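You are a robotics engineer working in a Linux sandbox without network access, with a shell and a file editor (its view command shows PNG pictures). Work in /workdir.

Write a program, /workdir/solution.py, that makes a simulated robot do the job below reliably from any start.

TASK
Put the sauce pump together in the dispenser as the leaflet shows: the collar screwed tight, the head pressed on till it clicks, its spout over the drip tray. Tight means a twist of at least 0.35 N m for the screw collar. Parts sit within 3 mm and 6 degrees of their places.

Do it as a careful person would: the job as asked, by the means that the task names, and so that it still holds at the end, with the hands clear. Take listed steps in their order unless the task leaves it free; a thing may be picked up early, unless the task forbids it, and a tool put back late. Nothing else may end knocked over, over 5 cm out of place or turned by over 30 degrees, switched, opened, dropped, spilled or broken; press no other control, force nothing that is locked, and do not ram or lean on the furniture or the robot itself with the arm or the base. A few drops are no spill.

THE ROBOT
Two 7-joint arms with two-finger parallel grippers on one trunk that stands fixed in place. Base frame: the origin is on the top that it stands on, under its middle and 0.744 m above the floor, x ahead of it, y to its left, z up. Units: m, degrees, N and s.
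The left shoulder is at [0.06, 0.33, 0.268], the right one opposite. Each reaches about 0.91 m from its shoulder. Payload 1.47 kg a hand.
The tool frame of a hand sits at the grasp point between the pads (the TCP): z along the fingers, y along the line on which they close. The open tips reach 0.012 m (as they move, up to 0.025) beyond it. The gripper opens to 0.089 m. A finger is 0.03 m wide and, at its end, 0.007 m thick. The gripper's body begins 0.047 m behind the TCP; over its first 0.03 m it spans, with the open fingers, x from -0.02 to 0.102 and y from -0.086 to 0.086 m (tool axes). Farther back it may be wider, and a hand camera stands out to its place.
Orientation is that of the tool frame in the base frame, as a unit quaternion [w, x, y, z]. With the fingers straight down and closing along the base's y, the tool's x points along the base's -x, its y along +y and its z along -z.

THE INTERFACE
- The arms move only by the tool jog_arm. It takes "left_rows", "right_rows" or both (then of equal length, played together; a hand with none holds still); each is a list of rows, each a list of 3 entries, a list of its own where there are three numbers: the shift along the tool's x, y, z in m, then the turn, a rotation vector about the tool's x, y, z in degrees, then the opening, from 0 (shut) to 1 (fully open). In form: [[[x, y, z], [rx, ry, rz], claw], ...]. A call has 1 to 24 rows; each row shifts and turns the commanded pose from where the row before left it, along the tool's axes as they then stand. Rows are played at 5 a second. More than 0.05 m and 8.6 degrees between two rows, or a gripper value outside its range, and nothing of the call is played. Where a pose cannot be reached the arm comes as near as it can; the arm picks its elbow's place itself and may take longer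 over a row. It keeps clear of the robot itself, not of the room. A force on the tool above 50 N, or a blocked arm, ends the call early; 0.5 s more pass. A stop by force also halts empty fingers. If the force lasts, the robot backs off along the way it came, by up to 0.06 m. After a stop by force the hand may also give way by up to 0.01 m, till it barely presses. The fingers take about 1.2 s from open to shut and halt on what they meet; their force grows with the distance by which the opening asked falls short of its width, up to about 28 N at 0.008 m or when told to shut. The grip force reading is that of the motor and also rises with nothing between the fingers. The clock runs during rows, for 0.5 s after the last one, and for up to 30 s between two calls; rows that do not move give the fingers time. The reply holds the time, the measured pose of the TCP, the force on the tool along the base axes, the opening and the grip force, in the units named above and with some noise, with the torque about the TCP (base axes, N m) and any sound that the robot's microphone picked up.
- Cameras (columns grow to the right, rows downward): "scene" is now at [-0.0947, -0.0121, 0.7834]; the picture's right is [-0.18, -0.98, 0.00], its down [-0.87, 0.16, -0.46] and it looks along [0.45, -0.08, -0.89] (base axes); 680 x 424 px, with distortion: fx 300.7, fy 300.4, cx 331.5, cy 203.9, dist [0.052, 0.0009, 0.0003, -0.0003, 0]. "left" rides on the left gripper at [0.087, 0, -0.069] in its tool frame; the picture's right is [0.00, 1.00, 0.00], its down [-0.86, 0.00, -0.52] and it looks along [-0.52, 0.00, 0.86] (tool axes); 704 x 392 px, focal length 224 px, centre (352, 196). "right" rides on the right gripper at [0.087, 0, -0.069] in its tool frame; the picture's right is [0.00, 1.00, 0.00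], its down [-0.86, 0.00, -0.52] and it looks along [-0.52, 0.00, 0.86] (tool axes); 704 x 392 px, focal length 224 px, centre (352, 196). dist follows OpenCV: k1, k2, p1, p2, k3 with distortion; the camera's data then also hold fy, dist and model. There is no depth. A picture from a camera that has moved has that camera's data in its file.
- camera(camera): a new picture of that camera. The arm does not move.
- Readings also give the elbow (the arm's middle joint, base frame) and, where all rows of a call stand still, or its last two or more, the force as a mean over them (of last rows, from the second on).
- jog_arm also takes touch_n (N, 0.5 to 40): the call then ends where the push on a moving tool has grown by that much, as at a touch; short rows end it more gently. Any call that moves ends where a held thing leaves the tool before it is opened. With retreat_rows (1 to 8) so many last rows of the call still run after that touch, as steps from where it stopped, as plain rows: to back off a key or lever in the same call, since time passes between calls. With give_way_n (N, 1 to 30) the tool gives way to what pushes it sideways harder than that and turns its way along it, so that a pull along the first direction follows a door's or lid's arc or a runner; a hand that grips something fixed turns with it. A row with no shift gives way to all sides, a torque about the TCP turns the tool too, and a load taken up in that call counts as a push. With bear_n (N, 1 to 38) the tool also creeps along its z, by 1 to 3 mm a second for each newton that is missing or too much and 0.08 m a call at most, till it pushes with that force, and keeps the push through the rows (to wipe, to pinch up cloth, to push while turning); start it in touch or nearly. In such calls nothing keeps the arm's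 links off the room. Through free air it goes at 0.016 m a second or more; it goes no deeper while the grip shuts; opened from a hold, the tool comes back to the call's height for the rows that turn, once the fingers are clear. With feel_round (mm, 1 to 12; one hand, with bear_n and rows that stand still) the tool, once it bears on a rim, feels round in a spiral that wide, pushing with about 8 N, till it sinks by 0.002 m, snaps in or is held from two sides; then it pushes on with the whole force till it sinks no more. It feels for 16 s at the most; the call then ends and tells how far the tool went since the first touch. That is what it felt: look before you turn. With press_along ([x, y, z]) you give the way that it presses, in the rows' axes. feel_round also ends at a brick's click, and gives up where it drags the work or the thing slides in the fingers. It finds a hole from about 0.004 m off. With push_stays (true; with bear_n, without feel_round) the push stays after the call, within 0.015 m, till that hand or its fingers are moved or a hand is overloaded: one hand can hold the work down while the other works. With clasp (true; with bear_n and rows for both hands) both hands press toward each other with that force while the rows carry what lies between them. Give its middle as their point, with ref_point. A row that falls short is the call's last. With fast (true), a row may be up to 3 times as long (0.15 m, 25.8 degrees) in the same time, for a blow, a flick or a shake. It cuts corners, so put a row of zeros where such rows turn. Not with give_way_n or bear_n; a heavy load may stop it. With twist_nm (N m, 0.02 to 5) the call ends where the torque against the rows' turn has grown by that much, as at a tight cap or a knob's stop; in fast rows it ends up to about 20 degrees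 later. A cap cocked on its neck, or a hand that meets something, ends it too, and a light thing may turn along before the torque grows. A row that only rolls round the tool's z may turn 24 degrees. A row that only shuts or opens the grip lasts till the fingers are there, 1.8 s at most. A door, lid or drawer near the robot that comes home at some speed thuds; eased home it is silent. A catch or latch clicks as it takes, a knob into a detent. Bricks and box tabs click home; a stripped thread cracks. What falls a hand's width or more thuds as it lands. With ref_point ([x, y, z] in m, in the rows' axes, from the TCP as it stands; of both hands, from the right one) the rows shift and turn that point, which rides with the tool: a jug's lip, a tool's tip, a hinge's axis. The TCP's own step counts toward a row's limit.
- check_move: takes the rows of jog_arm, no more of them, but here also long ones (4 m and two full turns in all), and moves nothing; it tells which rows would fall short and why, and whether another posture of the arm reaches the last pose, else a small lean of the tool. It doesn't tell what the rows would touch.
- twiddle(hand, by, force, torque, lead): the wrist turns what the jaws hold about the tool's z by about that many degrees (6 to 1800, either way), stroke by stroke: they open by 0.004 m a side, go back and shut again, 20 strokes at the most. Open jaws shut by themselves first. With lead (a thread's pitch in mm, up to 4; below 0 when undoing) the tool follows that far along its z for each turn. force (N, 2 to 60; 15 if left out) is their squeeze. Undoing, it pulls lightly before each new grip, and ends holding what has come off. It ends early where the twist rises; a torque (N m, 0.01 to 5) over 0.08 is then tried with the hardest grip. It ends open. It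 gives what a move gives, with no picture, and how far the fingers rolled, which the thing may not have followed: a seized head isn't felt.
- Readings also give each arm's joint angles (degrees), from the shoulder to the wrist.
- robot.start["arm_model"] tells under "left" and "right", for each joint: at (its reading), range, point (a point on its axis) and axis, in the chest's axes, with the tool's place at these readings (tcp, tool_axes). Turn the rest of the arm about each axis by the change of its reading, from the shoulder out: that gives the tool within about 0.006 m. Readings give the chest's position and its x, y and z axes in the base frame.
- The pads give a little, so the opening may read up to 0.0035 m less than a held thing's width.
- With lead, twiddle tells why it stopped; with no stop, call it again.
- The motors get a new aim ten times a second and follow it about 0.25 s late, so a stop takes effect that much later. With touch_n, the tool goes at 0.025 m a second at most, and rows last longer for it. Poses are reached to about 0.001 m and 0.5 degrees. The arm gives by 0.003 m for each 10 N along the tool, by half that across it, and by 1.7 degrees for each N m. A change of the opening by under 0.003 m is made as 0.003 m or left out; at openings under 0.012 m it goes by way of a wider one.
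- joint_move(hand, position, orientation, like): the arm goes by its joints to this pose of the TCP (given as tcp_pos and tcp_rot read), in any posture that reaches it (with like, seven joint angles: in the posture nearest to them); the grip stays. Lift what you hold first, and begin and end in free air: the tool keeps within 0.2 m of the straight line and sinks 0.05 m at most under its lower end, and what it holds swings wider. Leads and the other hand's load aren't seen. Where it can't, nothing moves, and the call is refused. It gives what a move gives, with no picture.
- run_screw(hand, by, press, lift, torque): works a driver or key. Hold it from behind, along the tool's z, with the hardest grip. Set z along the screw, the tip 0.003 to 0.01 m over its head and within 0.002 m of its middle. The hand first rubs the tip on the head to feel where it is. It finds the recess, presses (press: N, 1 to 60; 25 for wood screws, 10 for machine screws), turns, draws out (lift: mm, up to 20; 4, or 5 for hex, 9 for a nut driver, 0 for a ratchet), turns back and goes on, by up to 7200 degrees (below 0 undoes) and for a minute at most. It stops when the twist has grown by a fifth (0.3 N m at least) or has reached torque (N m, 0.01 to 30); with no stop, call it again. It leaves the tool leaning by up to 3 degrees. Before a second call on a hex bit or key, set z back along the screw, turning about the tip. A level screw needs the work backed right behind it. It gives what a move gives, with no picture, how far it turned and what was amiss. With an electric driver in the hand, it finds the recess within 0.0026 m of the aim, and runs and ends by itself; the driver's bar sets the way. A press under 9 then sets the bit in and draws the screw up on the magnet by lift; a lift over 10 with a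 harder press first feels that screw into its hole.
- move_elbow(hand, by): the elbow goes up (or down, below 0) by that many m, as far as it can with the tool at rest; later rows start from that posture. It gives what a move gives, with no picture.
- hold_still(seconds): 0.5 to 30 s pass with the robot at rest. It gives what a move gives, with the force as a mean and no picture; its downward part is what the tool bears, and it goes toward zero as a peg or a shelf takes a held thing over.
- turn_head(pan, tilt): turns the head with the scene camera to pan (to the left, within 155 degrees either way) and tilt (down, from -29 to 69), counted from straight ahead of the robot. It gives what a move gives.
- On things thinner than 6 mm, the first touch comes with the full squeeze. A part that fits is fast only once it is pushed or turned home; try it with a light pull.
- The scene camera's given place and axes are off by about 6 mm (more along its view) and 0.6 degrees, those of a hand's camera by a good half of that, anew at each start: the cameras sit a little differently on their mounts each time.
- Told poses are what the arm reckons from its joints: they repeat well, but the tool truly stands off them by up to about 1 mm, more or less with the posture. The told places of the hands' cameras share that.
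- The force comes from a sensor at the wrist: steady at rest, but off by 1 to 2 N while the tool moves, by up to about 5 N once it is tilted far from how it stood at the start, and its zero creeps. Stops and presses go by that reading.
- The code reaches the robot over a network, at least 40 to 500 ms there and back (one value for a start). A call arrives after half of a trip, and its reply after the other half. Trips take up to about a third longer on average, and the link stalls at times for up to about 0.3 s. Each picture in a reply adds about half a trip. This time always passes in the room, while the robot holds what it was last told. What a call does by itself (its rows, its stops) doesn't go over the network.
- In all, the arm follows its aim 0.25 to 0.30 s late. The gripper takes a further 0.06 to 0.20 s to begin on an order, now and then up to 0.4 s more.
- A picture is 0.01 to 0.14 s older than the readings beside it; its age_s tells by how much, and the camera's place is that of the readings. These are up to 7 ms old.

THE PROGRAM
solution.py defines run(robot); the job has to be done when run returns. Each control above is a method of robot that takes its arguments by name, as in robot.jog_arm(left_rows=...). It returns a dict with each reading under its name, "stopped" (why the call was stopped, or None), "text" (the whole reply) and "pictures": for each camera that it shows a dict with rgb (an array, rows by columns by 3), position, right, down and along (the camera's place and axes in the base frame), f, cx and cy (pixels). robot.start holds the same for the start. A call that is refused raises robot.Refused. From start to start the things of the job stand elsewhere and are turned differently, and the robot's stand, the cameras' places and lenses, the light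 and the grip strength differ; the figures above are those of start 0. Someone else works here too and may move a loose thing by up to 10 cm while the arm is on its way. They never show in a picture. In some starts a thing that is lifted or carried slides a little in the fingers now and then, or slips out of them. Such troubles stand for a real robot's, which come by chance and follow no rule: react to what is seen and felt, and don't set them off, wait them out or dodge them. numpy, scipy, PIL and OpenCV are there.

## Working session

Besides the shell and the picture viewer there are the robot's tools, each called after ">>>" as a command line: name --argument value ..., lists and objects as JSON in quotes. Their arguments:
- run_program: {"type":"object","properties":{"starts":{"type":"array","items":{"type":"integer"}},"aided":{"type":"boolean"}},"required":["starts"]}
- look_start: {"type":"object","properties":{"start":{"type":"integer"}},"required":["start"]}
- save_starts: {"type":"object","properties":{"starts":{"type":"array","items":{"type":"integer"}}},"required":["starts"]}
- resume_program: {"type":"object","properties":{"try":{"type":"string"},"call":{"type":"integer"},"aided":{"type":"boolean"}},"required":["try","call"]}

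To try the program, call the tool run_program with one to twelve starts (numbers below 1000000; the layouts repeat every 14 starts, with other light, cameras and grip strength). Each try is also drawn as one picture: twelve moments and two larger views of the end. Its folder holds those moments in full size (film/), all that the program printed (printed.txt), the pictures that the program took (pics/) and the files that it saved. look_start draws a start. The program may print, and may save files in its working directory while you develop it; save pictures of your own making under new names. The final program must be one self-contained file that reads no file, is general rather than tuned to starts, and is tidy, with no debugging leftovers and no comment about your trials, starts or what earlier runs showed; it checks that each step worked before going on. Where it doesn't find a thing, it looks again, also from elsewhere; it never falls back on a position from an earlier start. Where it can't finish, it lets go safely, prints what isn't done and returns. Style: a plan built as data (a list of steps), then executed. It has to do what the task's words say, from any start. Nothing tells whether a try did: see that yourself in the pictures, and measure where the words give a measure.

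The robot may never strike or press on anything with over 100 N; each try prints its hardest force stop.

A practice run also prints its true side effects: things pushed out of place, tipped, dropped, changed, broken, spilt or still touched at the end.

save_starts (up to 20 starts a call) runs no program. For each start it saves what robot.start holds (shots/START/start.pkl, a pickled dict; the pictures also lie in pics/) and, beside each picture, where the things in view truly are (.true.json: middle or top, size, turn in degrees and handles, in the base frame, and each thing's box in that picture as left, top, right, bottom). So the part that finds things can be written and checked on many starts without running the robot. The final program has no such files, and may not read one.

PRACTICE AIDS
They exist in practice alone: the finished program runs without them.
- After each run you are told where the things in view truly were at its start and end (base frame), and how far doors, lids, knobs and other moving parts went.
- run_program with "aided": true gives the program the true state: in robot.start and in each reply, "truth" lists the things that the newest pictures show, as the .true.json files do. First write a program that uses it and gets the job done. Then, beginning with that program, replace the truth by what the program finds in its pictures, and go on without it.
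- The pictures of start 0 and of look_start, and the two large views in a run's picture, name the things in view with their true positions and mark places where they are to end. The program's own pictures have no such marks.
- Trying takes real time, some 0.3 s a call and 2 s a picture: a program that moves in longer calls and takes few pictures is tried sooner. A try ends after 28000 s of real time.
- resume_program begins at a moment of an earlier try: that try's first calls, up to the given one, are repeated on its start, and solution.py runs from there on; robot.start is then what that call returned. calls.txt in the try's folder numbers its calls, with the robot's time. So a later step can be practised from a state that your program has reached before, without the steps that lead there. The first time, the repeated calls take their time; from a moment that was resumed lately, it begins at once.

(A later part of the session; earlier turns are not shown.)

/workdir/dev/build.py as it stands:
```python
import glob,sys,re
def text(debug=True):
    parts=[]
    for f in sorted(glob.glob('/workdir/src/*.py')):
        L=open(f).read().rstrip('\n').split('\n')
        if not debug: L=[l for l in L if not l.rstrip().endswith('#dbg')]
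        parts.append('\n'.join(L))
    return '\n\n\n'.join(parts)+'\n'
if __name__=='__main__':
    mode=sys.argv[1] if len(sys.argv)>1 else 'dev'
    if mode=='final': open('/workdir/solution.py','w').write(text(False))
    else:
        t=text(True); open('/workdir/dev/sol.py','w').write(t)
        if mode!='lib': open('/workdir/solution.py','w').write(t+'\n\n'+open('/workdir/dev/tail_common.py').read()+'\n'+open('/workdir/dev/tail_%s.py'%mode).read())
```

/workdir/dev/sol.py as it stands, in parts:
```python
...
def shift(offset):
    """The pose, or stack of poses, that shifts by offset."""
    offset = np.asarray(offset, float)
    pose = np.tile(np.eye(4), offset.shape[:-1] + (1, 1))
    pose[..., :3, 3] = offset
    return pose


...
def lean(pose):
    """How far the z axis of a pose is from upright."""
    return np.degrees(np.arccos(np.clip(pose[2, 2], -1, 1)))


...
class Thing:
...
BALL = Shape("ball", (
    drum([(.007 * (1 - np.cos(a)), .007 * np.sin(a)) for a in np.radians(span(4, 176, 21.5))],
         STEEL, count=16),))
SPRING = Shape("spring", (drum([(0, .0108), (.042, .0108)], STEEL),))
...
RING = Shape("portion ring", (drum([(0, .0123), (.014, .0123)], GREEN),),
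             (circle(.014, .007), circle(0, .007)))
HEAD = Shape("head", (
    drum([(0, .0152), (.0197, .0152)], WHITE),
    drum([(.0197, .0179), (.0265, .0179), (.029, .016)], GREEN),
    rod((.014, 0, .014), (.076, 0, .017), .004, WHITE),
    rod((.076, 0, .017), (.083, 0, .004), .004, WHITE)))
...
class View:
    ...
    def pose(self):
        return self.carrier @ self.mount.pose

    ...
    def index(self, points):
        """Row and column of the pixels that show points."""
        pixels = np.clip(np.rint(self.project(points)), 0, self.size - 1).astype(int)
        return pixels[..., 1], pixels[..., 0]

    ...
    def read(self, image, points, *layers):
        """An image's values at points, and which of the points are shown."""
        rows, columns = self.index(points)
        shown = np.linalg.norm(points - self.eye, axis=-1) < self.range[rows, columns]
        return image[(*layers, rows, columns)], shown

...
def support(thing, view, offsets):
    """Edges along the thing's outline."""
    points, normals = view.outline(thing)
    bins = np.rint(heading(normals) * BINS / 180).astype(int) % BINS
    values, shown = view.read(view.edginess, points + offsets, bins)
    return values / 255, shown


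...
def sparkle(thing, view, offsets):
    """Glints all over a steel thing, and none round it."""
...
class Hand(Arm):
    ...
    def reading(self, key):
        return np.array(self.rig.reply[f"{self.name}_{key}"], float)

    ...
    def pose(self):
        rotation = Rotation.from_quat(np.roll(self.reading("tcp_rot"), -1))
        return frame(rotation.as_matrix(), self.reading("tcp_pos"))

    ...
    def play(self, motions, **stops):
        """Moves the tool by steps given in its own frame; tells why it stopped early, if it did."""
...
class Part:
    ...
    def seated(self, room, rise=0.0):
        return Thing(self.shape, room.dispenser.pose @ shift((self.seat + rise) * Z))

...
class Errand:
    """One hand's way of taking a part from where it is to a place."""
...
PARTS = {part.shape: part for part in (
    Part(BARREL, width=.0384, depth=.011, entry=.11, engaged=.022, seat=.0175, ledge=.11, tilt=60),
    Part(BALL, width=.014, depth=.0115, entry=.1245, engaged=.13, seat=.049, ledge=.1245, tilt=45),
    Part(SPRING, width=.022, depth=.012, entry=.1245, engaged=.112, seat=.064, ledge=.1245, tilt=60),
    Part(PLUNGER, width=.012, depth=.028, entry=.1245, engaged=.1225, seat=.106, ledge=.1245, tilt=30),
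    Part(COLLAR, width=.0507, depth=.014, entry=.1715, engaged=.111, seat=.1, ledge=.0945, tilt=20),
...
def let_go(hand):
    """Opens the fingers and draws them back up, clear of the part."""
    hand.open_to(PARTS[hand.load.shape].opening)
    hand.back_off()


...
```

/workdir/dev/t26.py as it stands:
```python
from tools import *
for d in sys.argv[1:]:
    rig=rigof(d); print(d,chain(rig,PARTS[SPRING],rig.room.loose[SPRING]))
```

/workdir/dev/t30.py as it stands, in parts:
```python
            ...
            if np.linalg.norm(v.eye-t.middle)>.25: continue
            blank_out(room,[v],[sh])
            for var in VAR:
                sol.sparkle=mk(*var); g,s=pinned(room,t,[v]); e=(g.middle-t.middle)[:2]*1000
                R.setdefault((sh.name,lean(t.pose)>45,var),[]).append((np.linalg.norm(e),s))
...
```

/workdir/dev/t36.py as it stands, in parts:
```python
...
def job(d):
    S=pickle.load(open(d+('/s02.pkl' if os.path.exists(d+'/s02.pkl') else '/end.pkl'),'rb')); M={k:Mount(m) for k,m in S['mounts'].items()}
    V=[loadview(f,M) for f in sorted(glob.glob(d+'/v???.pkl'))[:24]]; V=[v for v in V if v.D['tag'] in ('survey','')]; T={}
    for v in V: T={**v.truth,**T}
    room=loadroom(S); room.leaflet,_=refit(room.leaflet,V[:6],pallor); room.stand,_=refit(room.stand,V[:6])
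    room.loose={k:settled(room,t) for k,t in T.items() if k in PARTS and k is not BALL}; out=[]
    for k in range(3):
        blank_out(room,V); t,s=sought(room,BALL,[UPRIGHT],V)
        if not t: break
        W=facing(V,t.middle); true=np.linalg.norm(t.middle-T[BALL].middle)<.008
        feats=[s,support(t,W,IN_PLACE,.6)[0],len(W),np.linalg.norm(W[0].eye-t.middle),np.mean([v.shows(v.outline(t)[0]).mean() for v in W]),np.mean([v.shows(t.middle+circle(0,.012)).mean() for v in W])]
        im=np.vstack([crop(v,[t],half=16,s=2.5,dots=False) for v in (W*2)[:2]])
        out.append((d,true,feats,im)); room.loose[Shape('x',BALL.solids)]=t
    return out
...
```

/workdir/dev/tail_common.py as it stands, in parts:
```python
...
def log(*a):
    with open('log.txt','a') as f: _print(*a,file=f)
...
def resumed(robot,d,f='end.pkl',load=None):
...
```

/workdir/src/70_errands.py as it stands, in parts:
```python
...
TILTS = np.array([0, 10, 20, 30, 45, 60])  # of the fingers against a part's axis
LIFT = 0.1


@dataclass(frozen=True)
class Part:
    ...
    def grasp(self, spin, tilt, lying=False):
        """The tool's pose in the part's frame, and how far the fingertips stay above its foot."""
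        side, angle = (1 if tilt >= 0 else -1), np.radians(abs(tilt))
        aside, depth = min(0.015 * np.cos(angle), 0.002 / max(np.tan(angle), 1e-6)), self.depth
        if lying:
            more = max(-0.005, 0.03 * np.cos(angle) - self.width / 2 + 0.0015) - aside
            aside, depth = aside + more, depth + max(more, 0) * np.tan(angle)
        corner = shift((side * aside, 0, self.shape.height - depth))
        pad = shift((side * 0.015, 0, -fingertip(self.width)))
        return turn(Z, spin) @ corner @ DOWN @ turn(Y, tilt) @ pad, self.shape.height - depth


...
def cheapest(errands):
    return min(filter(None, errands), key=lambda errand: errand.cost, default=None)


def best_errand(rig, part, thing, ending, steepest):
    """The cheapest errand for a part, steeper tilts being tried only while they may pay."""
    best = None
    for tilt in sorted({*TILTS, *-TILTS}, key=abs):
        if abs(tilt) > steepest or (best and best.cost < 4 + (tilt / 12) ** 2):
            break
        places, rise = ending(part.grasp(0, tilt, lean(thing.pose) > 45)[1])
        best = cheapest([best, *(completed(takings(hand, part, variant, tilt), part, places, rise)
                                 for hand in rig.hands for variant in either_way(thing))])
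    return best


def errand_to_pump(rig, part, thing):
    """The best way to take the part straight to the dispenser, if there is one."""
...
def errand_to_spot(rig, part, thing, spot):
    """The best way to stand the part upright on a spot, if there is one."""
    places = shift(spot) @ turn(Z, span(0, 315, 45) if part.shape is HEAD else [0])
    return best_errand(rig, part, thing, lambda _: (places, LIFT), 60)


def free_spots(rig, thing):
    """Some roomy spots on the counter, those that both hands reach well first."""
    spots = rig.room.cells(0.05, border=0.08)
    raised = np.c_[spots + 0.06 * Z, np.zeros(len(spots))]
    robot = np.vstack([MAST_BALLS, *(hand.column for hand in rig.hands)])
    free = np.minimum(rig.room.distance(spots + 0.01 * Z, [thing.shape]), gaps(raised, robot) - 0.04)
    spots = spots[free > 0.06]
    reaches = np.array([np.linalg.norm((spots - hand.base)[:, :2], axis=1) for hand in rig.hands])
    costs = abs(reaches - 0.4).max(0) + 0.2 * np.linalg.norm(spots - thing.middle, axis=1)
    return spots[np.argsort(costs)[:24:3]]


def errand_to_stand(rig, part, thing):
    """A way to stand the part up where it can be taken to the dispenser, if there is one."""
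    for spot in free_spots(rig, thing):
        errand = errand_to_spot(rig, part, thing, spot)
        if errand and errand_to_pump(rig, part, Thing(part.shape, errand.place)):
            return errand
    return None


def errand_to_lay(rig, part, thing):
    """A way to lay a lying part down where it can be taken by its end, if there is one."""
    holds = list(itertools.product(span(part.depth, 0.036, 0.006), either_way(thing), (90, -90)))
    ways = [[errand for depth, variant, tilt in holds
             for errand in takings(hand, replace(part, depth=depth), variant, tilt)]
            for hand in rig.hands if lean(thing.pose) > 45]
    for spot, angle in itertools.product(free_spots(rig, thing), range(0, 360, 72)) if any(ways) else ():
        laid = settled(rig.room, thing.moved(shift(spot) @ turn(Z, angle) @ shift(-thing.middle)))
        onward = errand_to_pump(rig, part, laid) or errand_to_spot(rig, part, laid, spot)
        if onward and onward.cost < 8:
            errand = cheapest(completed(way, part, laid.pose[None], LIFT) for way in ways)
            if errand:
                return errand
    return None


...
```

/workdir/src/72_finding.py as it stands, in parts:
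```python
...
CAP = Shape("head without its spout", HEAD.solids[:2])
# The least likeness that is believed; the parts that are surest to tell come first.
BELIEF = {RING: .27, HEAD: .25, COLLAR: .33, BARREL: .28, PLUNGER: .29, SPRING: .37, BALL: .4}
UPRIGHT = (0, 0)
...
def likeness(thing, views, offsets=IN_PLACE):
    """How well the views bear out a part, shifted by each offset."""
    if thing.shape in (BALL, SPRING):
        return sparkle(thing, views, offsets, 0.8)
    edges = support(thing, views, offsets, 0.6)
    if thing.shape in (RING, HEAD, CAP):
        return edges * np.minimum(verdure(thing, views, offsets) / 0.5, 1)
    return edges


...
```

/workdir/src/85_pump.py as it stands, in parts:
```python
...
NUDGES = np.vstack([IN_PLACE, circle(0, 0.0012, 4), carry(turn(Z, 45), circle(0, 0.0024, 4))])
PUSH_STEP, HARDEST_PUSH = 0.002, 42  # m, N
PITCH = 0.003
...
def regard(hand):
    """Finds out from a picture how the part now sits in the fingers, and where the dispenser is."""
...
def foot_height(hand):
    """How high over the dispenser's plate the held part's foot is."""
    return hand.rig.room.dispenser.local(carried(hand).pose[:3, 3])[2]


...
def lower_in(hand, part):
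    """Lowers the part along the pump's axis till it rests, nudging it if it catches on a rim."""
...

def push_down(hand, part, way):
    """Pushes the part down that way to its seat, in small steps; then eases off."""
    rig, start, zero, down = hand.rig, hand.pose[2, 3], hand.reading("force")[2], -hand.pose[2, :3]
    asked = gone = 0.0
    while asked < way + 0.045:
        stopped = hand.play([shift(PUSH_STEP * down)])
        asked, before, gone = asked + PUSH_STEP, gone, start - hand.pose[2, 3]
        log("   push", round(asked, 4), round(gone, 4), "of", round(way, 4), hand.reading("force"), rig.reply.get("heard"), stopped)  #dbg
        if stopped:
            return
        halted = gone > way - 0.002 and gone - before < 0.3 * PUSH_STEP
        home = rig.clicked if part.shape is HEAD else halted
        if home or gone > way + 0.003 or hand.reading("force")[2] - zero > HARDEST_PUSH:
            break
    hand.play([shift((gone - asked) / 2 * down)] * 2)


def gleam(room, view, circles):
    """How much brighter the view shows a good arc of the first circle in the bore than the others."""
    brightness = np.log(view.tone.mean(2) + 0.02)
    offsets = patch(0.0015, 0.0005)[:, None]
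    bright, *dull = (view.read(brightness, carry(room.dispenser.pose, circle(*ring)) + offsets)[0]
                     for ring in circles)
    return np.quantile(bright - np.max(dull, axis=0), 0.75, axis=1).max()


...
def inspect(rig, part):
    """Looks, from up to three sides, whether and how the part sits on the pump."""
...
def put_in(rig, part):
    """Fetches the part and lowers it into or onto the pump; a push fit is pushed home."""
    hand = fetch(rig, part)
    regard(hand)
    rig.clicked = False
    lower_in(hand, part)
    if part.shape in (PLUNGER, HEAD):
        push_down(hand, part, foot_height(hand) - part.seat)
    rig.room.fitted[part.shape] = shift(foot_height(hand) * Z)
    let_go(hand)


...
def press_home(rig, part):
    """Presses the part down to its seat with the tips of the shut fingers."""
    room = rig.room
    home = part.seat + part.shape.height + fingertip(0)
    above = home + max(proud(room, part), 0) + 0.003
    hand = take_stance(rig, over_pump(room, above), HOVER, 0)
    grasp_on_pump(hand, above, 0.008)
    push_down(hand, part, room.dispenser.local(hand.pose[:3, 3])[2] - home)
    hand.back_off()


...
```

View /workdir/v/a.png

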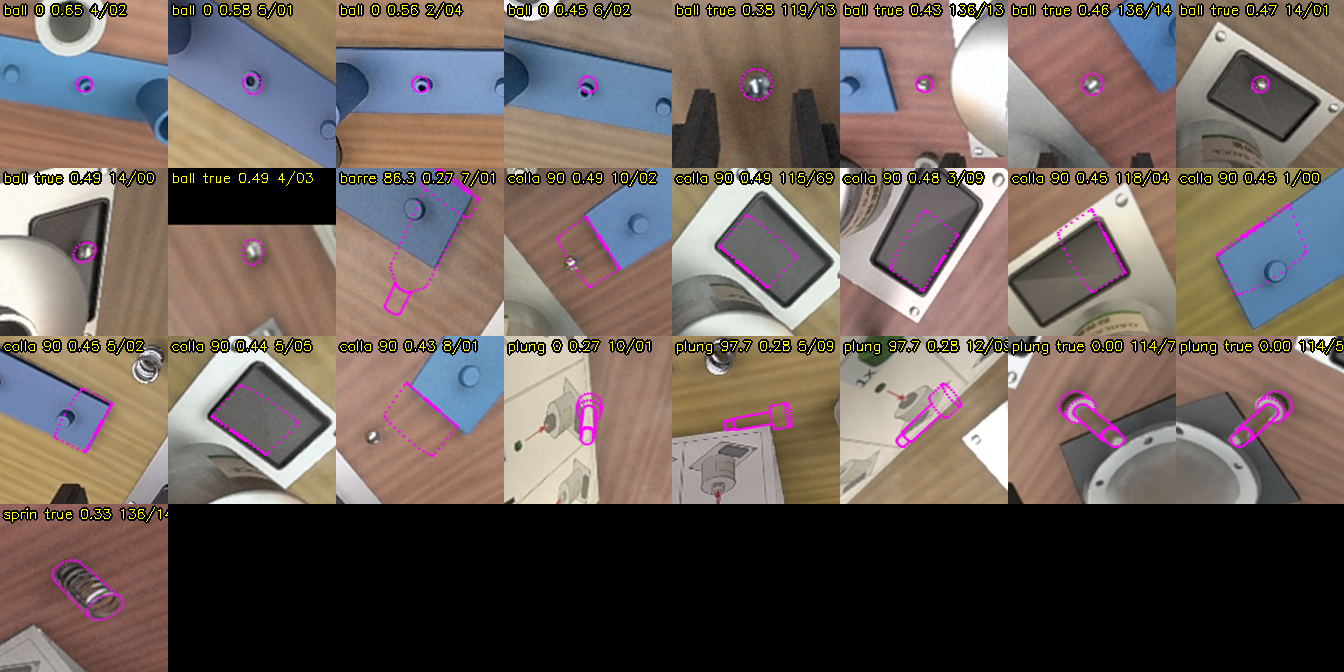

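```bash
cd /workdir && sed -i 's/W=facing(V,t.middle); true=/W=facing(V,t.middle+.007*Z) or V[:1]; true=/' dev/t36.py && export OMP_NUM_THREADS=1 OPENBLAS_NUM_THREADS=1; python dev/t36.py runs/01[456]* runs/02[23]*
```

```text
1 True [0.34 0.4  1.   0.41 1.   1.  ]
3 True [0.37 0.26 4.   0.37 0.4  0.47]
119 True [0.4  0.54 3.   0.28 1.   1.  ]
132 True [0.4  0.31 1.   0.33 1.   1.  ]
115 True [0.41 0.39 4.   0.32 0.82 0.84]
13 True [0.41 0.27 4.   0.34 1.   1.  ]
6 True [0.42 0.31 2.   0.3  1.   1.  ]
5 True [0.43 0.31 3.   0.32 1.   1.  ]
7 True [0.43 0.41 4.   0.33 1.   1.  ]
135 True [0.44 0.37 2.   0.3  1.   1.  ]
4 False [0.45 0.02 1.   0.44 1.   1.  ]
12 False [0.43 0.1  1.   0.4  0.75 0.78]
133 False [0.42 0.23 1.   0.51 1.   1.  ]
1 False [0.39 0.08 1.   0.43 0.79 0.66]
8 False [0.38 0.05 1.   0.47 1.   1.  ]
6 False [0.37 0.04 1.   0.45 0.79 0.59]
10 False [0.37 0.04 1.   0.48 0.82 0.66]
3 False [0.37 0.11 1.   0.37 0.96 0.72]
8 False [0.37 0.03 1.   0.45 1.   1.  ]
2 False [0.36 0.03 1.   0.49 0.86 0.69]
```

```bash
cd /workdir && python - <<'EOF'
p='src/72_finding.py'; s=open(p).read()
old=s[s.index("    if thing.shape in (BALL, SPRING):\n        return sparkle"):s.index("    if thing.shape in (RING, HEAD, CAP)")]
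new='''    if thing.shape is SPRING:
        return sparkle(thing, views, offsets, 0.8)
    edges = support(thing, views, offsets, 0.6)
    if thing.shape is BALL:
        return sparkle(thing, views, offsets, 0.8) * np.minimum(0.5 + 2 * edges, 1)
'''
s=s.replace(old,new).replace("BALL: .4}","BALL: .37}")
open(p,'w').write(s)
p='src/70_errands.py'; s=open(p).read()
old=s[s.index("    reaches = np.array([np.linalg.norm((spots"):s.index("    return spots[np.argsort")]
s=s.replace(old,'''    costs = np.linalg.norm(spots - 0.38 * X, axis=1) + 0.4 * np.linalg.norm(spots - thing.middle, axis=1)
''')
old=s[s.index("    for spot in free_spots(rig, thing):\n        errand = errand_to_spot"):s.index("def errand_to_lay")]
s=s.replace(old,'''    best = None
    for spot in free_spots(rig, thing):
        errand = errand_to_spot(rig, part, thing, spot)
        if errand and errand_to_pump(rig, part, Thing(part.shape, errand.place)):
            best = cheapest([best, errand])
            if best.cost < EASY:
                break
    return best


''')
s=s.replace("LIFT = 0.1\n","LIFT = 0.1\nEASY = 4  # an errand that costs less is not worth bettering\n").replace("best.cost < 4 + (tilt","best.cost < EASY + (tilt").replace("onward.cost < 8","onward.cost < 1.6 * EASY")
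s=s.replace('''        if lying:
            more =''','''        if lying:
            depth -= 0.0025 * (self.shape is HEAD)  # one finger has to stop short of the spout
            more =''')
open(p,'w').write(s)
EOF
python dev/t26.py runs/022_start118 runs/022_start119; python dev/build.py main; sed -i 's/blank_out(room,\[v\],\[sh\])/blank_out(room,[v],t)/; s/sol.sparkle=mk(\*var); //; s/^VAR=.*/VAR=[0]/' dev/t30.py; python dev/t30.py
```

```text
runs/022_start118 ['spring r c1.6 tilt90 lean90 6s', 'pump r c3.7 tilt60 lean0 1s']
runs/022_start119 ['spring r c1.8 tilt90 lean90 6s', 'pump l c5.5 tilt45 lean0 1s']
('ball', np.False_, 0) 40 err mean 0.9 max 2.2 score min 0.35 mean 0.51
('spring', np.False_, 0) 28 err mean 1.1 max 3.1 score min 0.40 mean 0.54
('spring', np.True_, 0) 12 err mean 0.8 max 1.6 score min 0.55 mean 0.62
```

>>> run_program --starts '[140,141,142,143,144,145,146,148]' --aided true

```text
start 140: the program ran to its end; ended at 538 s after 306 calls; force stops 0; side effects: none; picture: runs/024_start140/film.png
truly, at the start (base frame, m): pump barrel middle [0.212, 0.294, 0.049], turned 155.0 degrees; valve ball middle [0.214, -0.119, 0.01], turned 26.0 degrees; pump spring middle [0.304, -0.215, 0.017], turned -61.0 degrees; pump plunger middle [0.199, -0.37, 0.028], turned -49.0 degrees; portion ring middle [0.243, -0.406, 0.003], turned 4.0 degrees; screw collar middle [0.441, -0.43, 0.01], turned 79.0 degrees; pump head middle [0.349, -0.343, 0.01], turned 7.0 degrees; sauce pump leaflet middle [0.6, -0.043, 0.128], turned -82.0 degrees; drying stand middle [0.213, 0.149, 0.027], turned -75.0 degrees
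truly, at the end (base frame, m): portion ring middle [0.309, -0.079, 0.133], turned 144.0 degrees; screw collar middle [0.308, -0.079, 0.112], turned -64.0 degrees; pump head middle [0.275, -0.087, 0.173], turned -76.0 degrees; sauce pump leaflet middle [0.6, -0.043, 0.128], turned -82.0 degrees; drying stand middle [0.213, 0.149, 0.027], turned -75.0 degrees
The pump is put together.

start 141: the program ran to its end; ended at 489 s after 310 calls; force stops 0; side effects: none; picture: runs/024_start141/film.png
truly, at the start (base frame, m): pump barrel middle [0.322, -0.002, 0.045], turned 49.0 degrees; valve ball middle [0.063, 0.141, -0.001], turned 152.0 degrees; pump spring middle [0.155, -0.144, 0.013], turned -136.0 degrees; pump plunger middle [0.439, -0.334, 0.024], turned -117.0 degrees; portion ring middle [0.517, -0.478, -0.001], turned -9.0 degrees; screw collar middle [0.332, -0.342, 0.006], turned -148.0 degrees; pump head middle [0.566, -0.292, 0.006], turned -7.0 degrees; sauce pump leaflet middle [0.637, -0.068, 0.124], turned -55.0 degrees; drying stand middle [0.174, 0.015, 0.023], turned -58.0 degrees
truly, at the end (base frame, m): pump plunger middle [0.332, -0.175, 0.133], turned -86.0 degrees; portion ring middle [0.333, -0.175, 0.13], turned 37.0 degrees; screw collar middle [0.333, -0.175, 0.109], turned 117.0 degrees; pump head middle [0.303, -0.193, 0.169], turned -58.0 degrees; sauce pump leaflet middle [0.637, -0.068, 0.124], turned -55.0 degrees
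The pump is put together.

start 142: the program ran to its end; ended at 579 s after 388 calls; force stops 0; side effects: none; picture: runs/024_start142/film.png
truly, at the start (base frame, m): pump barrel middle [0.097, -0.216, 0.05], turned 106.0 degrees; valve ball middle [0.347, -0.143, 0.006], turned 6.0 degrees; pump spring middle [0.482, -0.212, 0.017], turned -70.0 degrees; pump plunger middle [0.176, -0.286, 0.029], turned -111.0 degrees; portion ring middle [0.419, -0.384, 0.003], turned -172.0 degrees; screw collar middle [0.492, -0.337, 0.01], turned 30.0 degrees; pump head middle [0.555, -0.466, 0.011], turned -60.0 degrees; sauce pump leaflet middle [0.535, 0.056, 0.129], turned -53.0 degrees; drying stand middle [0.163, -0.062, 0.027], turned -46.0 degrees
truly, at the end (base frame, m): pump barrel middle [0.358, -0.214, 0.07], turned 119.0 degrees; pump plunger middle [0.358, -0.214, 0.138], turned -82.0 degrees; portion ring middle [0.358, -0.214, 0.134], turned -145.0 degrees; screw collar middle [0.359, -0.214, 0.113], turned -130.0 degrees; pump head middle [0.333, -0.239, 0.171], turned -45.0 degrees; sauce pump leaflet middle [0.535, 0.056, 0.129], turned -53.0 degrees; drying stand middle [0.163, -0.062, 0.027], turned -46.0 degrees
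Trying to drop the ball into the barrel: the fingers met something on their way to the ball.
The pump is put together.

start 143: the program ran to its end; ended at 546 s after 299 calls; force stops 0; side effects: none; picture: runs/024_start143/film.png
truly, at the start (base frame, m): pump barrel middle [0.252, -0.211, 0.044], turned -60.0 degrees; valve ball middle [0.172, -0.236, -0.003], turned -96.0 degrees; pump spring middle [0.551, -0.18, 0.011], turned 118.0 degrees; pump plunger middle [0.47, -0.092, 0.023], turned -166.0 degrees; portion ring middle [0.419, -0.477, -0.003], turned -17.0 degrees; screw collar middle [0.327, -0.387, 0.004], turned 115.0 degrees; pump head middle [0.653, -0.255, 0.005], turned 124.0 degrees; sauce pump leaflet middle [0.545, 0.081, 0.123], turned -41.0 degrees; drying stand middle [0.19, -0.088, 0.021], turned -37.0 degrees
truly, at the end (base frame, m): pump barrel middle [0.407, -0.206, 0.064], turned -37.0 degrees; valve ball middle [0.407, -0.206, 0.048], turned 88.0 degrees; pump plunger middle [0.407, -0.206, 0.132], turned -174.0 degrees; portion ring middle [0.407, -0.206, 0.128], turned 21.0 degrees; screw collar middle [0.407, -0.206, 0.107], turned -79.0 degrees; pump head middle [0.388, -0.235, 0.167], turned -33.0 degrees
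The pump is put together.

start 144: the program ran to its end; ended at 413 s after 298 calls; force stops 0; side effects: none; picture: runs/024_start144/film.png
truly, at the start (base frame, m): pump barrel middle [0.281, -0.149, 0.046], turned 128.0 degrees; valve ball middle [0.396, 0.025, -0.001], turned 69.0 degrees; pump spring middle [0.419, -0.243, 0.013], turned -110.0 degrees; pump plunger middle [0.668, -0.075, 0.025], turned -165.0 degrees; portion ring middle [0.692, -0.199, -0.001], turned -39.0 degrees; screw collar middle [0.553, -0.333, 0.006], turned -47.0 degrees; pump head middle [0.684, -0.321, 0.007], turned 21.0 degrees; sauce pump leaflet middle [0.437, 0.159, 0.125], turned -5.0 degrees; drying stand middle [0.248, -0.063, 0.023], turned -11.0 degrees
truly, at the end (base frame, m): pump barrel middle [0.496, -0.073, 0.066], turned 145.0 degrees; valve ball middle [0.496, -0.073, 0.051], turned 69.0 degrees; pump spring middle [0.495, -0.073, 0.08], turned -87.0 degrees; pump plunger middle [0.495, -0.073, 0.134], turned -160.0 degrees; portion ring middle [0.496, -0.073, 0.13], turned -20.0 degrees; screw collar middle [0.496, -0.074, 0.109], turned 145.0 degrees; pump head middle [0.49, -0.107, 0.169], turned -9.0 degrees
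Trying to press the head on till it clicks: the head is not home.
The pump is put together.

start 145: the program ran to its end; ended at 450 s after 293 calls; force stops 0; side effects: none; picture: runs/024_start145/film.png
truly, at the start (base frame, m): pump barrel middle [0.77, 0.054, 0.049], turned -138.0 degrees; pump spring middle [0.657, 0.1, 0.017], turned 137.0 degrees; pump plunger middle [0.317, 0.311, 0.028], turned 123.0 degrees; portion ring middle [0.371, 0.109, 0.003], turned 8.0 degrees; screw collar middle [0.429, 0.353, 0.01], turned -113.0 degrees; pump head middle [0.229, 0.135, 0.01], turned -35.0 degrees; sauce pump leaflet middle [0.505, -0.102, 0.128], turned -171.0 degrees
truly, at the end (base frame, m): pump plunger middle [0.518, 0.131, 0.137], turned 106.0 degrees; portion ring middle [0.519, 0.131, 0.133], turned 3.0 degrees; screw collar middle [0.519, 0.131, 0.112], turned 83.0 degrees; pump head middle [0.51, 0.165, 0.173], turned -167.0 degrees; sauce pump leaflet middle [0.505, -0.102, 0.128], turned -171.0 degrees
Parking the left arm: the left arm was stopped on its way: refused: it found no way there; nothing moved.
The pump is put together.

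start 146: the program ran to its end; ended at 633 s after 400 calls; force stops 0; side effects: none; picture: runs/024_start146/film.png
truly, at the start (base frame, m): pump barrel middle [0.584, 0.22, 0.046], turned 135.0 degrees; valve ball middle [0.647, 0.403, 0.0], turned 126.0 degrees; pump spring middle [0.205, 0.223, 0.003], turned 53.0 degrees; pump plunger middle [0.12, 0.097, 0.025], turned -47.0 degrees; portion ring middle [0.359, 0.318, 0.0], turned -147.0 degrees; screw collar middle [0.06, -0.16, 0.007], turned 30.0 degrees; pump head middle [0.026, 0.133, 0.007], turned -106.0 degrees; sauce pump leaflet middle [0.573, -0.039, 0.125], turned -127.0 degrees; drying stand middle [0.523, 0.291, 0.024], turned -147.0 degrees
truly, at the end (base frame, m): pump plunger middle [0.336, 0.128, 0.134], turned -30.0 degrees; portion ring middle [0.336, 0.129, 0.131], turned -159.0 degrees; screw collar middle [0.336, 0.129, 0.11], turned -167.0 degrees; pump head middle [0.317, 0.157, 0.17], turned -148.0 degrees; sauce pump leaflet middle [0.573, -0.039, 0.125], turned -127.0 degrees; drying stand middle [0.523, 0.291, 0.024], turned -147.0 degrees
Parking the right arm: the right arm was stopped on its way: refused: it found no way there; nothing moved.
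The pump is put together.

start 148: the program ran to its end; ended at 591 s after 326 calls; force stops 0; side effects: none; picture: runs/024_start148/film.png
truly, at the start (base frame, m): pump barrel middle [0.201, -0.155, 0.056], turned 37.0 degrees; valve ball middle [0.456, -0.175, 0.001], turned -16.0 degrees; pump spring middle [0.514, -0.263, 0.015], turned 38.0 degrees; pump plunger middle [0.822, -0.258, 0.027], turned -100.0 degrees; portion ring middle [0.627, -0.277, 0.001], turned -7.0 degrees; screw collar middle [0.753, -0.276, 0.008], turned 163.0 degrees; pump head middle [0.776, -0.119, 0.009], turned -163.0 degrees; drying stand middle [0.299, -0.165, 0.025], turned 9.0 degrees; sauce pump leaflet middle [0.707, 0.183, 0.127], turned -18.0 degrees
truly, at the end (base frame, m): pump barrel middle [0.576, -0.082, 0.068], turned 77.0 degrees; valve ball middle [0.576, -0.082, 0.053], turned -5.0 degrees; portion ring middle [0.576, -0.083, 0.132], turned 16.0 degrees; screw collar middle [0.576, -0.082, 0.111], turned -10.0 degrees; pump head middle [0.572, -0.116, 0.171], turned -7.0 degrees; sauce pump leaflet middle [0.707, 0.183, 0.127], turned -18.0 degrees; drying stand middle [0.299, -0.165, 0.025], turned 9.0 degrees
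The pump is put together.
```

```bash
cd /workdir && for d in 023_start137 024_start142 024_start144; do echo == $d; awk '/hand head/,0' runs/$d/log.txt | grep -v -E "travel|picture|dispenser \[" | cut -c1-150; done
```

```text
== 023_start137
   in hand ('err', [-0.6, 0.3, 1.4], 'lean 0.1/0', 'yaw 1') 0.036
   glide [-0.2  0.5 25.8] off [-0.1 -0.1 -0.3] [-0.1  0.   0.1] F [ 0.1 -0.1 -0.4] q [ 32. -30.   0. 147.   0.  62.  -4.]  
   glide [ 0.2  0.  17.2] off [ 0.7  0.5 10.1] [-0.1  0.   0.1] F [0.  0.  0.2] q [ 32. -29.   0. 148.   0.  61.  -4.] stopped in row 1 (right hand): 
   lowered to 0.1681 of 0.158 0.174
   push 0.002 -0.0001 of 0.0081 [-0.7  1.1  3.5] None None
   push 0.004 0.0005 of 0.0081 [-0.5 -0.8  6.5] None None
   push 0.006 0.0009 of 0.0081 [-0.4  0.   7.7] None None
   push 0.008 0.0027 of 0.0081 [-1.4 -0.4 10.1] None None
   push 0.01 0.003 of 0.0081 [-2.  -0.8 12.3] None None
   push 0.012 0.0031 of 0.0081 [-2.6 -0.1 15.3] None None
   push 0.014 0.0035 of 0.0081 [-3.3 -0.8 17.8] None None
   push 0.016 0.0038 of 0.0081 [-3.8 -1.7 21.2] None None
   push 0.018 0.0045 of 0.0081 [-3.9 -2.  24.2] None None
   push 0.02 0.0053 of 0.0081 [-2.7 -1.2 25.2] None None
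   push 0.022 0.0057 of 0.0081 [-2.3 -1.  27.3] None None
   push 0.024 0.006 of 0.0081 [-3.1 -1.9 30.8] None None
   HEARD snap
   push 0.026 0.009 of 0.0081 [-2.5 -1.2 28.5] snap None
   glide [  0.1   0.  -42.5] off [-0.6 -0.6  0.2] [ 0.1 -0.1  0. ] F [ 0.1 -0.1 -0.1] q [ 32. -31.   1. 144.   0.  67.  -4.]  
   inspect head 0.51 ([-0.0, -0.0, -2.5], [-0.0, 0.0, -2.0]) ('err', [-0.5, -1.0, -7.1], 'lean 0.0/5', 'yaw -1')
DONE press the head on till it clicks t=418
DONE point the spout over the drip tray t=418
DONE take the hands clear t=421
>> The pump is put together.
== 024_start142
   in hand ('err', [-0.5, -0.3, 1.5], 'lean 0.2/0', 'yaw -1') 0.036
   glide [ 0.9 -0.7 26.2] off [-0.1 -0.   0.2] [-0.1  0.2  0.4] F [-0.7  0.4 -0.6] q [ 21. -29.   0. 146.   0.  62. -23.]  
   glide [ 0.1  0.1 17.7] off [ 0.1  0.5 11.1] [-0.1  0.2 -0.2] F [-0.9  0.6  0.1] q [ 21. -28.   0. 147.   0.  61. -22.] stopped in row 1 (right hand
   lowered to 0.1691 of 0.158 0.174
   push 0.002 -0.0001 of 0.0091 [-2.1  0.   3.9] None None
   push 0.004 0.0 of 0.0091 [-2.1 -1.3  7.2] None None
   push 0.006 0.0013 of 0.0091 [-1.3  0.2  7.8] None None
   push 0.008 0.0017 of 0.0091 [-2.8 -0.2  9.9] None None
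   push 0.01 0.0035 of 0.0091 [-3.4 -0.9 11.5] None None
   push 0.012 0.0035 of 0.0091 [-4.1 -1.  14.3] None None
   push 0.014 0.0039 of 0.0091 [-4.2 -2.1 17.1] None None
   push 0.016 0.0042 of 0.0091 [-5.3 -2.3 20.8] None None
   push 0.018 0.0045 of 0.0091 [-5.7 -0.9 22.6] None None
   push 0.02 0.0053 of 0.0091 [-5.2  0.6 24.4] None None
   push 0.022 0.0059 of 0.0091 [-3.9  0.4 25.2] None None
   push 0.024 0.0063 of 0.0091 [-3.4  1.3 27.6] None None
   push 0.026 0.0065 of 0.0091 [-4.8  0.9 31.3] None None
   push 0.028 0.0072 of 0.0091 [-4.8  0.7 33.5] None None
   push 0.03 0.0082 of 0.0091 [-3.7  0.  34.1] None None
   push 0.032 0.0102 of 0.0091 [-2.6  0.2 34.1] None None
   push 0.034 0.0123 of 0.0091 [-2.3  0.7 34.2] None None
   glide [  0.4   0.  -44.8] off [-0.4 -0.6 -0.3] [ 0.  -0.1 -0. ] F [-0.2  0.4 -0.1] q [ 20. -30.   1. 143.   0.  67. -22.]  
   inspect head 0.47 ([0.0, -0.0, 5.0], [0.0, 0.0, 0.0]) ('err', [-0.4, 0.1, -4.3], 'lean 0.0/7', 'yaw -1')
   glide [ 0.3 -0.  42.3] off [ 0.7  0.1 -0.4] [ 0.1  0.  -0. ] F [-0.5  0.2 -0.2] q [ 20. -29.   1. 144.   0.  65. -23.]  
   glide [-0.6 -0.4  7.6] off [-0.5  0.3 -0.3] [ 0.1  0.  -0. ] F [-0.2  0.2  0.4] q [ 20. -29.   1. 146.   0.  64. -23.]  
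   push 0.002 0.0006 of 0.0077 [-0.4  0.3  0.6] None None
   push 0.004 0.0008 of 0.0077 [-1.7 -0.1  6.1] None None
   push 0.006 0.0009 of 0.0077 [-2.7  0.1  8. ] None None
   push 0.008 0.001 of 0.0077 [-3.2 -1.6 11.6] None None
   push 0.01 0.0024 of 0.0077 [-3.8 -1.2 13.3] None None
   push 0.012 0.0024 of 0.0077 [-5.2 -2.1 17. ] None None
   push 0.014 0.0023 of 0.0077 [-6.5 -2.6 21.1] None None
   push 0.016 0.0024 of 0.0077 [-6.6 -3.3 24.2] None None
   push 0.018 0.0024 of 0.0077 [-7.5 -3.2 27.7] None None
   HEARD snap
   push 0.02 0.0059 of 0.0077 [-7.5 -3.7 25.5] snap None
   glide [  0.1   0.  -55.9] off [-0.3  0.2 -0.1] [0. 0. 0.] F [-0.6  0.2 -0.1] q [ 20. -31.   1. 139.   0.  72. -23.]  
   inspect head 0.36 ([0.0, -0.0, 2.5], [0.0, -0.0, -0.0]) ('err', [1.3, 1.7, 4.2], 'lean 0.0/4', 'yaw -1')
DONE press the head on till it clicks t=576
DONE point the spout over the drip tray t=576
DONE take the hands clear t=579
>> The pump is put together.
== 024_start144
   in hand ('err', [0.7, 0.4, -0.0], 'lean 0.2/0', 'yaw -0') 0.0356
   glide [-0.   0.1 26.5] off [0.2 0.2 0.5] [-0.1  0.2 -0.2] F [-0.1  0.1 -0.2] q [ 28.   8.   3. 110.  -1.  62. 112.]  
   glide [ 0.2  0.2 18. ] off [0.3 0.1 7.7] [0.3 0.1 0.4] F [ 0.2  0.  -3.4] q [ 28.   8.   3. 112.  -0.  60. 111.] stopped in row 1 (right hand): the
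   lowered to 0.1657 of 0.158 0.174
   push 0.002 0.0 of 0.0057 [-0.7 -0.4 -1.1] None None
   push 0.004 0.0 of 0.0057 [-1.4 -0.7  3.1] None None
   push 0.006 0.0002 of 0.0057 [-1.7 -0.3  5.5] None None
   push 0.008 0.0002 of 0.0057 [-1.7 -0.5  8.1] None None
   push 0.01 0.0006 of 0.0057 [-1.9 -0.2 10.4] None None
   push 0.012 0.0012 of 0.0057 [-1.7 -1.2 12.3] None None
   push 0.014 0.0016 of 0.0057 [-2.3 -1.4 14.8] None None
   push 0.016 0.0019 of 0.0057 [-3.1 -2.1 16.7] None None
   HEARD snap
   push 0.018 0.0063 of 0.0057 [-2.7 -1.  14.7] snap None
   glide [ -0.1  -0.2 -41.2] off [-0.8 -0.1 -0.9] [0. 0. 0.] F [ 0.4 -0.1 -0.3] q [ 28.   6.   3. 108.  -0.  66. 111.]  
   inspect head 0.38 ([0.0, 0.0, 4.5], [0.0, 0.0, 2.0]) ('err', [1.4, -2.3, 5.3], 'lean 0.0/1', 'yaw 0')
   glide [-0.4  0.5 41.9] off [-0.1 -0.   0.5] [ 0.4  0.3 -0. ] F [0.5 0.1 0. ] q [ 27.   7.   3. 109.   0.  64. 101.]  
   glide [ 0.1 -0.1  8.5] off [-0.2 -0.  -0.4] [ 0.2 -0.3 -0. ] F [-0.1 -0.2  0.3] q [ 27.   7.   4. 110.  -0.  62. 102.]  
   push 0.002 0.0021 of 0.0071 [ 0.1 -0.3  0.1] None None
   glide [ -0.1  -0.3 -52.2] off [-0.1  0.1  0.2] [0. 0. 0.] F [ 0.  -0.1 -0.6] q [ 27.   5.   4. 105.  -0.  70. 102.]  
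   inspect head 0.35 ([0.0, 0.0, 5.5], [-0.0, -0.0, 2.0]) ('err', [1.8, -1.8, 6.1], 'lean 0.0/1', 'yaw 0')
>> Trying to press the head on till it clicks: the head is not home.
   inspect head 0.36 ([0.0, 0.0, 2.5], [-0.0, 0.0, -0.0]) ('err', [0.7, -1.6, 3.1], 'lean 0.0/1', 'yaw -2')
DONE press the head on till it clicks t=411
DONE point the spout over the drip tray t=411
DONE take the hands clear t=413
>> The pump is put together.
```

```bash
cd /workdir && for d in runs/02[34]*; do echo -n "${d#*start}: "; grep "inspect head" $d/log.txt | tail -1 | grep -o "lean.*" | tr '\n' ' '; grep -B1 "HEARD" $d/log.txt | grep push | cut -c20-70| tr '\n' ' '; grep "inspect" $d/log.txt | grep -v -E "head|ball|spring" | grep -o "/[0-9]*" | tr '\n' ' '; echo; done; grep "hand head" runs/024_start142/log.txt runs/023_start137/log.txt; tail -62 runs/024_start142/calls.txt | head -14 | cut -c1-100; tail -32 runs/023_start137/calls.txt | head -12| cut -c1-100
```

```text
132: /0 
133: lean 0.0/0', 'yaw 1') 1 of 0.0091 [-4.8  2.4 21.3] None None /0 /0 /0 /0 /0 
134: 
135: lean 0.0/1', 'yaw 0') 4 of 0.0071 [-2.2 -4.7 17.5] None None /0 /0 /0 /0 /0 
136: lean 0.0/1', 'yaw -1') 8 of 0.006 [-2.  -2.4 17.8] None None /0 /0 /0 /0 /0 
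137: lean 0.0/5', 'yaw -1')  of 0.0081 [-3.1 -1.9 30.8] None None /0 /0 /0 /0 /0 
138: lean 0.0/1', 'yaw 0') 2 of 0.0084 [-2.8 -1.1 18.5] None None /0 /0 /0 /0 /0 
139: /0 /0 /0 /0 /0 
140: lean 0.0/1', 'yaw -1') 3 of 0.0098 [-2.3  5.  19.6] None None /0 /0 /0 /0 /0 
141: lean 0.0/1', 'yaw -0')  of 0.008 [-4.  -3.3 26.2] None None /0 /0 /0 /0 /0 
142: lean 0.0/4', 'yaw -1') 4 of 0.0077 [-7.5 -3.2 27.7] None None /0 /0 /0 /0 /0 
143: lean 0.0/1', 'yaw -2') 6 of 0.0087 [-3.8 -2.2 21.9] None None /0 /0 /0 /0 /0 
144: lean 0.0/1', 'yaw -2') 9 of 0.0057 [-3.1 -2.1 16.7] None None /0 /0 /0 /0 /0 
145: lean 0.0/1', 'yaw 0') 7 of 0.0081 [-3.5 -2.7 13.9] None None /0 /0 /0 /0 /0 
146: lean 0.0/0', 'yaw 1') 9 of 0.0057 [-2.4 -4.5 19.3] None None /0 /0 /0 /0 /0 
148: lean 0.0/1', 'yaw -0') 1 of 0.0075 [-3.9 -1.6 16.7] None None /0 /0 /0 /0 /0 
runs/024_start142/log.txt:   picture 47 right hand head t=531 cpu=106
runs/023_start137/log.txt:   picture 45 right hand head t=397 cpu=45
327 520.0 s camera
328 521.0 s jog_arm
329 522.3 s jog_arm
330 523.8 s jog_arm
331 524.6 s jog_arm
332 524.7 s camera
333 525.8 s jog_arm
334 527.2 s jog_arm
335 528.7 s joint_move
336 530.2 s joint_move
337 531.0 s jog_arm
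338 531.1 s camera
339 532.3 s jog_arm
340 533.6 s jog_arm
277 389.0 s jog_arm
278 389.1 s camera
279 390.3 s jog_arm
280 391.9 s jog_arm
281 393.9 s joint_move
282 395.8 s joint_move
283 396.8 s jog_arm
284 396.9 s camera
285 398.1 s jog_arm
286 399.4 s jog_arm
287 400.2 s jog_arm
288 401.1 s jog_arm
```

```bash
cd /workdir && python - <<'EOF'
p='src/85_pump.py'; s=open(p).read()
old=s[s.index("def push_down"):s.index("def gleam")]
new='''def push_down(hand, part, way, hardest):
    """Pushes the part down that way to its seat, in small steps that yield sideways; then eases off."""
    rig, start, zero = hand.rig, hand.pose, hand.reading("force")
    asked, force, gone = np.zeros(3), np.zeros(3), 0.0
    for _ in range(int((way + 0.045) / PUSH_STEP)):
        step = YIELD * np.clip(force, -4, 4) * (1, 1, 0) - PUSH_STEP * Z
        stopped = hand.play([shift(step @ start[:3, :3])])
        asked, force = asked + step, hand.reading("force") - zero
        before, gone = gone, start[2, 3] - hand.pose[2, 3]
        log("   push", (asked * 1000).round(1), round(gone, 4), "of", round(way, 4), force, hand.reading("ft_torque"), ((hand.pose - start)[:2, 3] * 1000).round(1), round(180 - lean(hand.pose), 1), stopped, PROBE[0](hand))  #dbg
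        if stopped:
            return
        halted = gone > way - 0.002 and gone - before < 0.3 * PUSH_STEP
        if (rig.clicked if part.shape is HEAD else halted) or gone > way + 0.003 or force[2] > hardest:
            break
    hand.play([shift(((hand.pose - start)[:3, 3] - asked) / 2 @ start[:3, :3])] * 2)


'''
s=s.replace(old,new)
s=s.replace("PUSH_STEP, HARDEST_PUSH = 0.002, 42  # m, N","PUSH_STEP = 0.002\nYIELD = 0.0003  # m sideways for each N in a step, since the arm bends aside as it pushes\nGRIPPED_PUSH, HARDEST_PUSH = 24, 42  # N")
s=s.replace("push_down(hand, part, foot_height(hand) - part.seat)","push_down(hand, part, foot_height(hand) - part.seat, GRIPPED_PUSH)").replace("[2] - home)","[2] - home, HARDEST_PUSH)")
open(p,'w').write(s)
p='dev/tail_common.py'; s=open(p).read()
s+='''PROBE=[lambda h:'']
def probe_head(hand):
    r=hand.rig.robot.camera(camera=hand.name)
    return [(t['tilt'],t['centre'][2]) for t in r['truth'] if t['name']=='pump head']
'''
open(p,'w').write(s)
EOF
cat > dev/tail_a.py <<'EOF'
def run(robot):
    d,f={0:('runs/024_start142','v047.pkl'),1:('runs/023_start137','v045.pkl')}[int(robot.start['time']<450)]
    rig=resumed(robot,d,f); hand=[h for h in rig.hands if h.load][0]; part=PARTS[HEAD]; PROBE[0]=probe_head
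    hand.errand=Errand(0,hand,None,None,None,None,part.seated(rig.room).pose,None); hand.grip=hand.width
    regard(hand); lower_in(hand,part); push_down(hand,part,foot_height(hand)-part.seat,MODE)
    rig.room.fitted[HEAD]=shift(foot_height(hand)*Z); let_go(hand); inspect(rig,part)
    if not rig.clicked: press_home(rig,part); inspect(rig,part)
MODE=42
EOF
python dev/build.py a
```

```text
(no output)
```

>>> resume_program --try "024_start142" --call 336 --aided true

```text
start 142: the program ran to its end; ended at 554 s after 36 calls; force stops 0; side effects: none; picture: runs/025_start142/film.png
truly, at the start (base frame, m): pump barrel middle [0.097, -0.216, 0.05], turned 106.0 degrees; valve ball middle [0.347, -0.143, 0.006], turned 6.0 degrees; pump spring middle [0.482, -0.212, 0.017], turned -70.0 degrees; pump plunger middle [0.176, -0.286, 0.029], turned -111.0 degrees; portion ring middle [0.419, -0.384, 0.003], turned -172.0 degrees; screw collar middle [0.492, -0.337, 0.01], turned 30.0 degrees; pump head middle [0.555, -0.466, 0.011], turned -60.0 degrees; sauce pump leaflet middle [0.535, 0.056, 0.129], turned -53.0 degrees; drying stand middle [0.163, -0.062, 0.027], turned -46.0 degrees
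truly, at the end (base frame, m): valve ball middle [0.358, -0.214, 0.055], turned 89.0 degrees; pump spring middle [0.358, -0.215, 0.084], turned -60.0 degrees; pump plunger middle [0.358, -0.214, 0.138], turned -83.0 degrees; portion ring middle [0.359, -0.214, 0.134], turned -143.0 degrees; screw collar middle [0.359, -0.214, 0.113], turned -130.0 degrees; pump head middle [0.334, -0.239, 0.173], turned -45.0 degrees; drying stand middle [0.163, -0.062, 0.027], turned -46.0 degrees; sauce pump leaflet middle [0.535, 0.056, 0.129], turned -53.0 degrees
```

```bash
cd /workdir && grep -E "push|HEARD|inspect|lowered" runs/025_start142/log.txt | cut -c1-160
```

```text
   lowered to 0.1687 of 0.158 0.174
   push [ 0.  0. -2.] 0.0001 of 0.0087 [-1.3 -0.5  3.8] [-0.09 -0.04  0.  ] [0.3 0.1] 0.6 None [(0, 0.182)]
   push [-0.4 -0.2 -4. ] 0.0007 of 0.0087 [-0.9 -1.8  6.4] [-0.11 -0.08  0.01] [0.7 0.3] 0.7 None [(1, 0.182)]
   push [-0.7 -0.7 -6. ] 0.0012 of 0.0087 [-0.5 -0.9  7.9] [-0.09 -0.09  0.  ] [0.8 0.1] 0.7 None [(0, 0.181)]
   push [-0.8 -1.  -8. ] 0.0028 of 0.0087 [-2.2 -1.2 10.7] [-0.13 -0.06  0.  ] [0.7 0.2] 0.6 None [(0, 0.18)]
   push [ -1.5  -1.3 -10. ] 0.003 of 0.0087 [-0.8  0.  11.5] [-0.1  -0.12  0.  ] [0.4 0. ] 0.9 None [(0, 0.179)]
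   push [ -1.7  -1.3 -12. ] 0.0033 of 0.0087 [-1.9 -0.3 14.9] [-0.11 -0.1  -0.01] [0.4 0. ] 0.9 None [(1, 0.179)]
   push [ -2.3  -1.4 -14. ] 0.0038 of 0.0087 [-3.  -0.9 18.2] [-0.12 -0.05  0.  ] [0.6 0.1] 0.9 None [(1, 0.178)]
   push [ -3.2  -1.7 -16. ] 0.004 of 0.0087 [-2.  -0.2 19.9] [-0.11 -0.07  0.01] [0.5 0. ] 1.3 None [(1, 0.178)]
   push [ -3.8  -1.7 -18. ] 0.0043 of 0.0087 [-1.5 -1.6 22.8] [-0.15 -0.1  -0.02] [0.5 0.1] 1.5 None [(1, 0.178)]
   push [ -4.2  -2.2 -20. ] 0.0046 of 0.0087 [-1.6 -0.3 24.8] [-0.12 -0.08 -0.01] [0.4 0.1] 1.6 None [(1, 0.177)]
   push [ -4.7  -2.3 -22. ] 0.0052 of 0.0087 [-3.  -0.7 27.9] [-0.1  -0.07 -0.01] [0.4 0. ] 1.6 None [(1, 0.177)]
   HEARD snap
   push [ -5.6  -2.5 -24. ] 0.0098 of 0.0087 [-1.1 -0.8 23.8] [-0.15 -0.1   0.  ] [-0.6  0. ] 1.5 None [(1, 0.173)]
   inspect head 0.61 ([0.0, -0.0, 1.5], [0.0, 0.0, 0.0]) ('err', [0.6, 1.3, 1.1], 'lean 0.0/0', 'yaw -1')
```

>>> resume_program --try "023_start137" --call 282 --aided true

```text
start 137: the program ran to its end; ended at 420 s after 36 calls; force stops 0; side effects: none; picture: runs/026_start137/film.png
truly, at the start (base frame, m): pump barrel middle [0.287, 0.002, 0.047], turned -97.0 degrees; valve ball middle [0.299, -0.304, 0.001], turned -156.0 degrees; pump spring middle [0.231, 0.102, 0.015], turned -81.0 degrees; pump plunger middle [0.127, -0.08, 0.026], turned -142.0 degrees; portion ring middle [0.426, -0.388, 0.001], turned -168.0 degrees; screw collar middle [0.472, -0.226, 0.008], turned 68.0 degrees; pump head middle [0.532, -0.495, 0.008], turned 146.0 degrees; sauce pump leaflet middle [0.594, -0.027, 0.126], turned -38.0 degrees; drying stand middle [0.154, 0.019, 0.025], turned -54.0 degrees
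truly, at the end (base frame, m): pump barrel middle [0.326, -0.158, 0.067], turned -106.0 degrees; valve ball middle [0.326, -0.158, 0.052], turned -61.0 degrees; pump spring middle [0.326, -0.158, 0.082], turned -113.0 degrees; portion ring middle [0.326, -0.159, 0.132], turned -131.0 degrees; screw collar middle [0.326, -0.159, 0.111], turned -100.0 degrees; pump head middle [0.297, -0.179, 0.171], turned -55.0 degrees; sauce pump leaflet middle [0.594, -0.027, 0.126], turned -38.0 degrees; drying stand middle [0.154, 0.019, 0.025], turned -54.0 degrees
```

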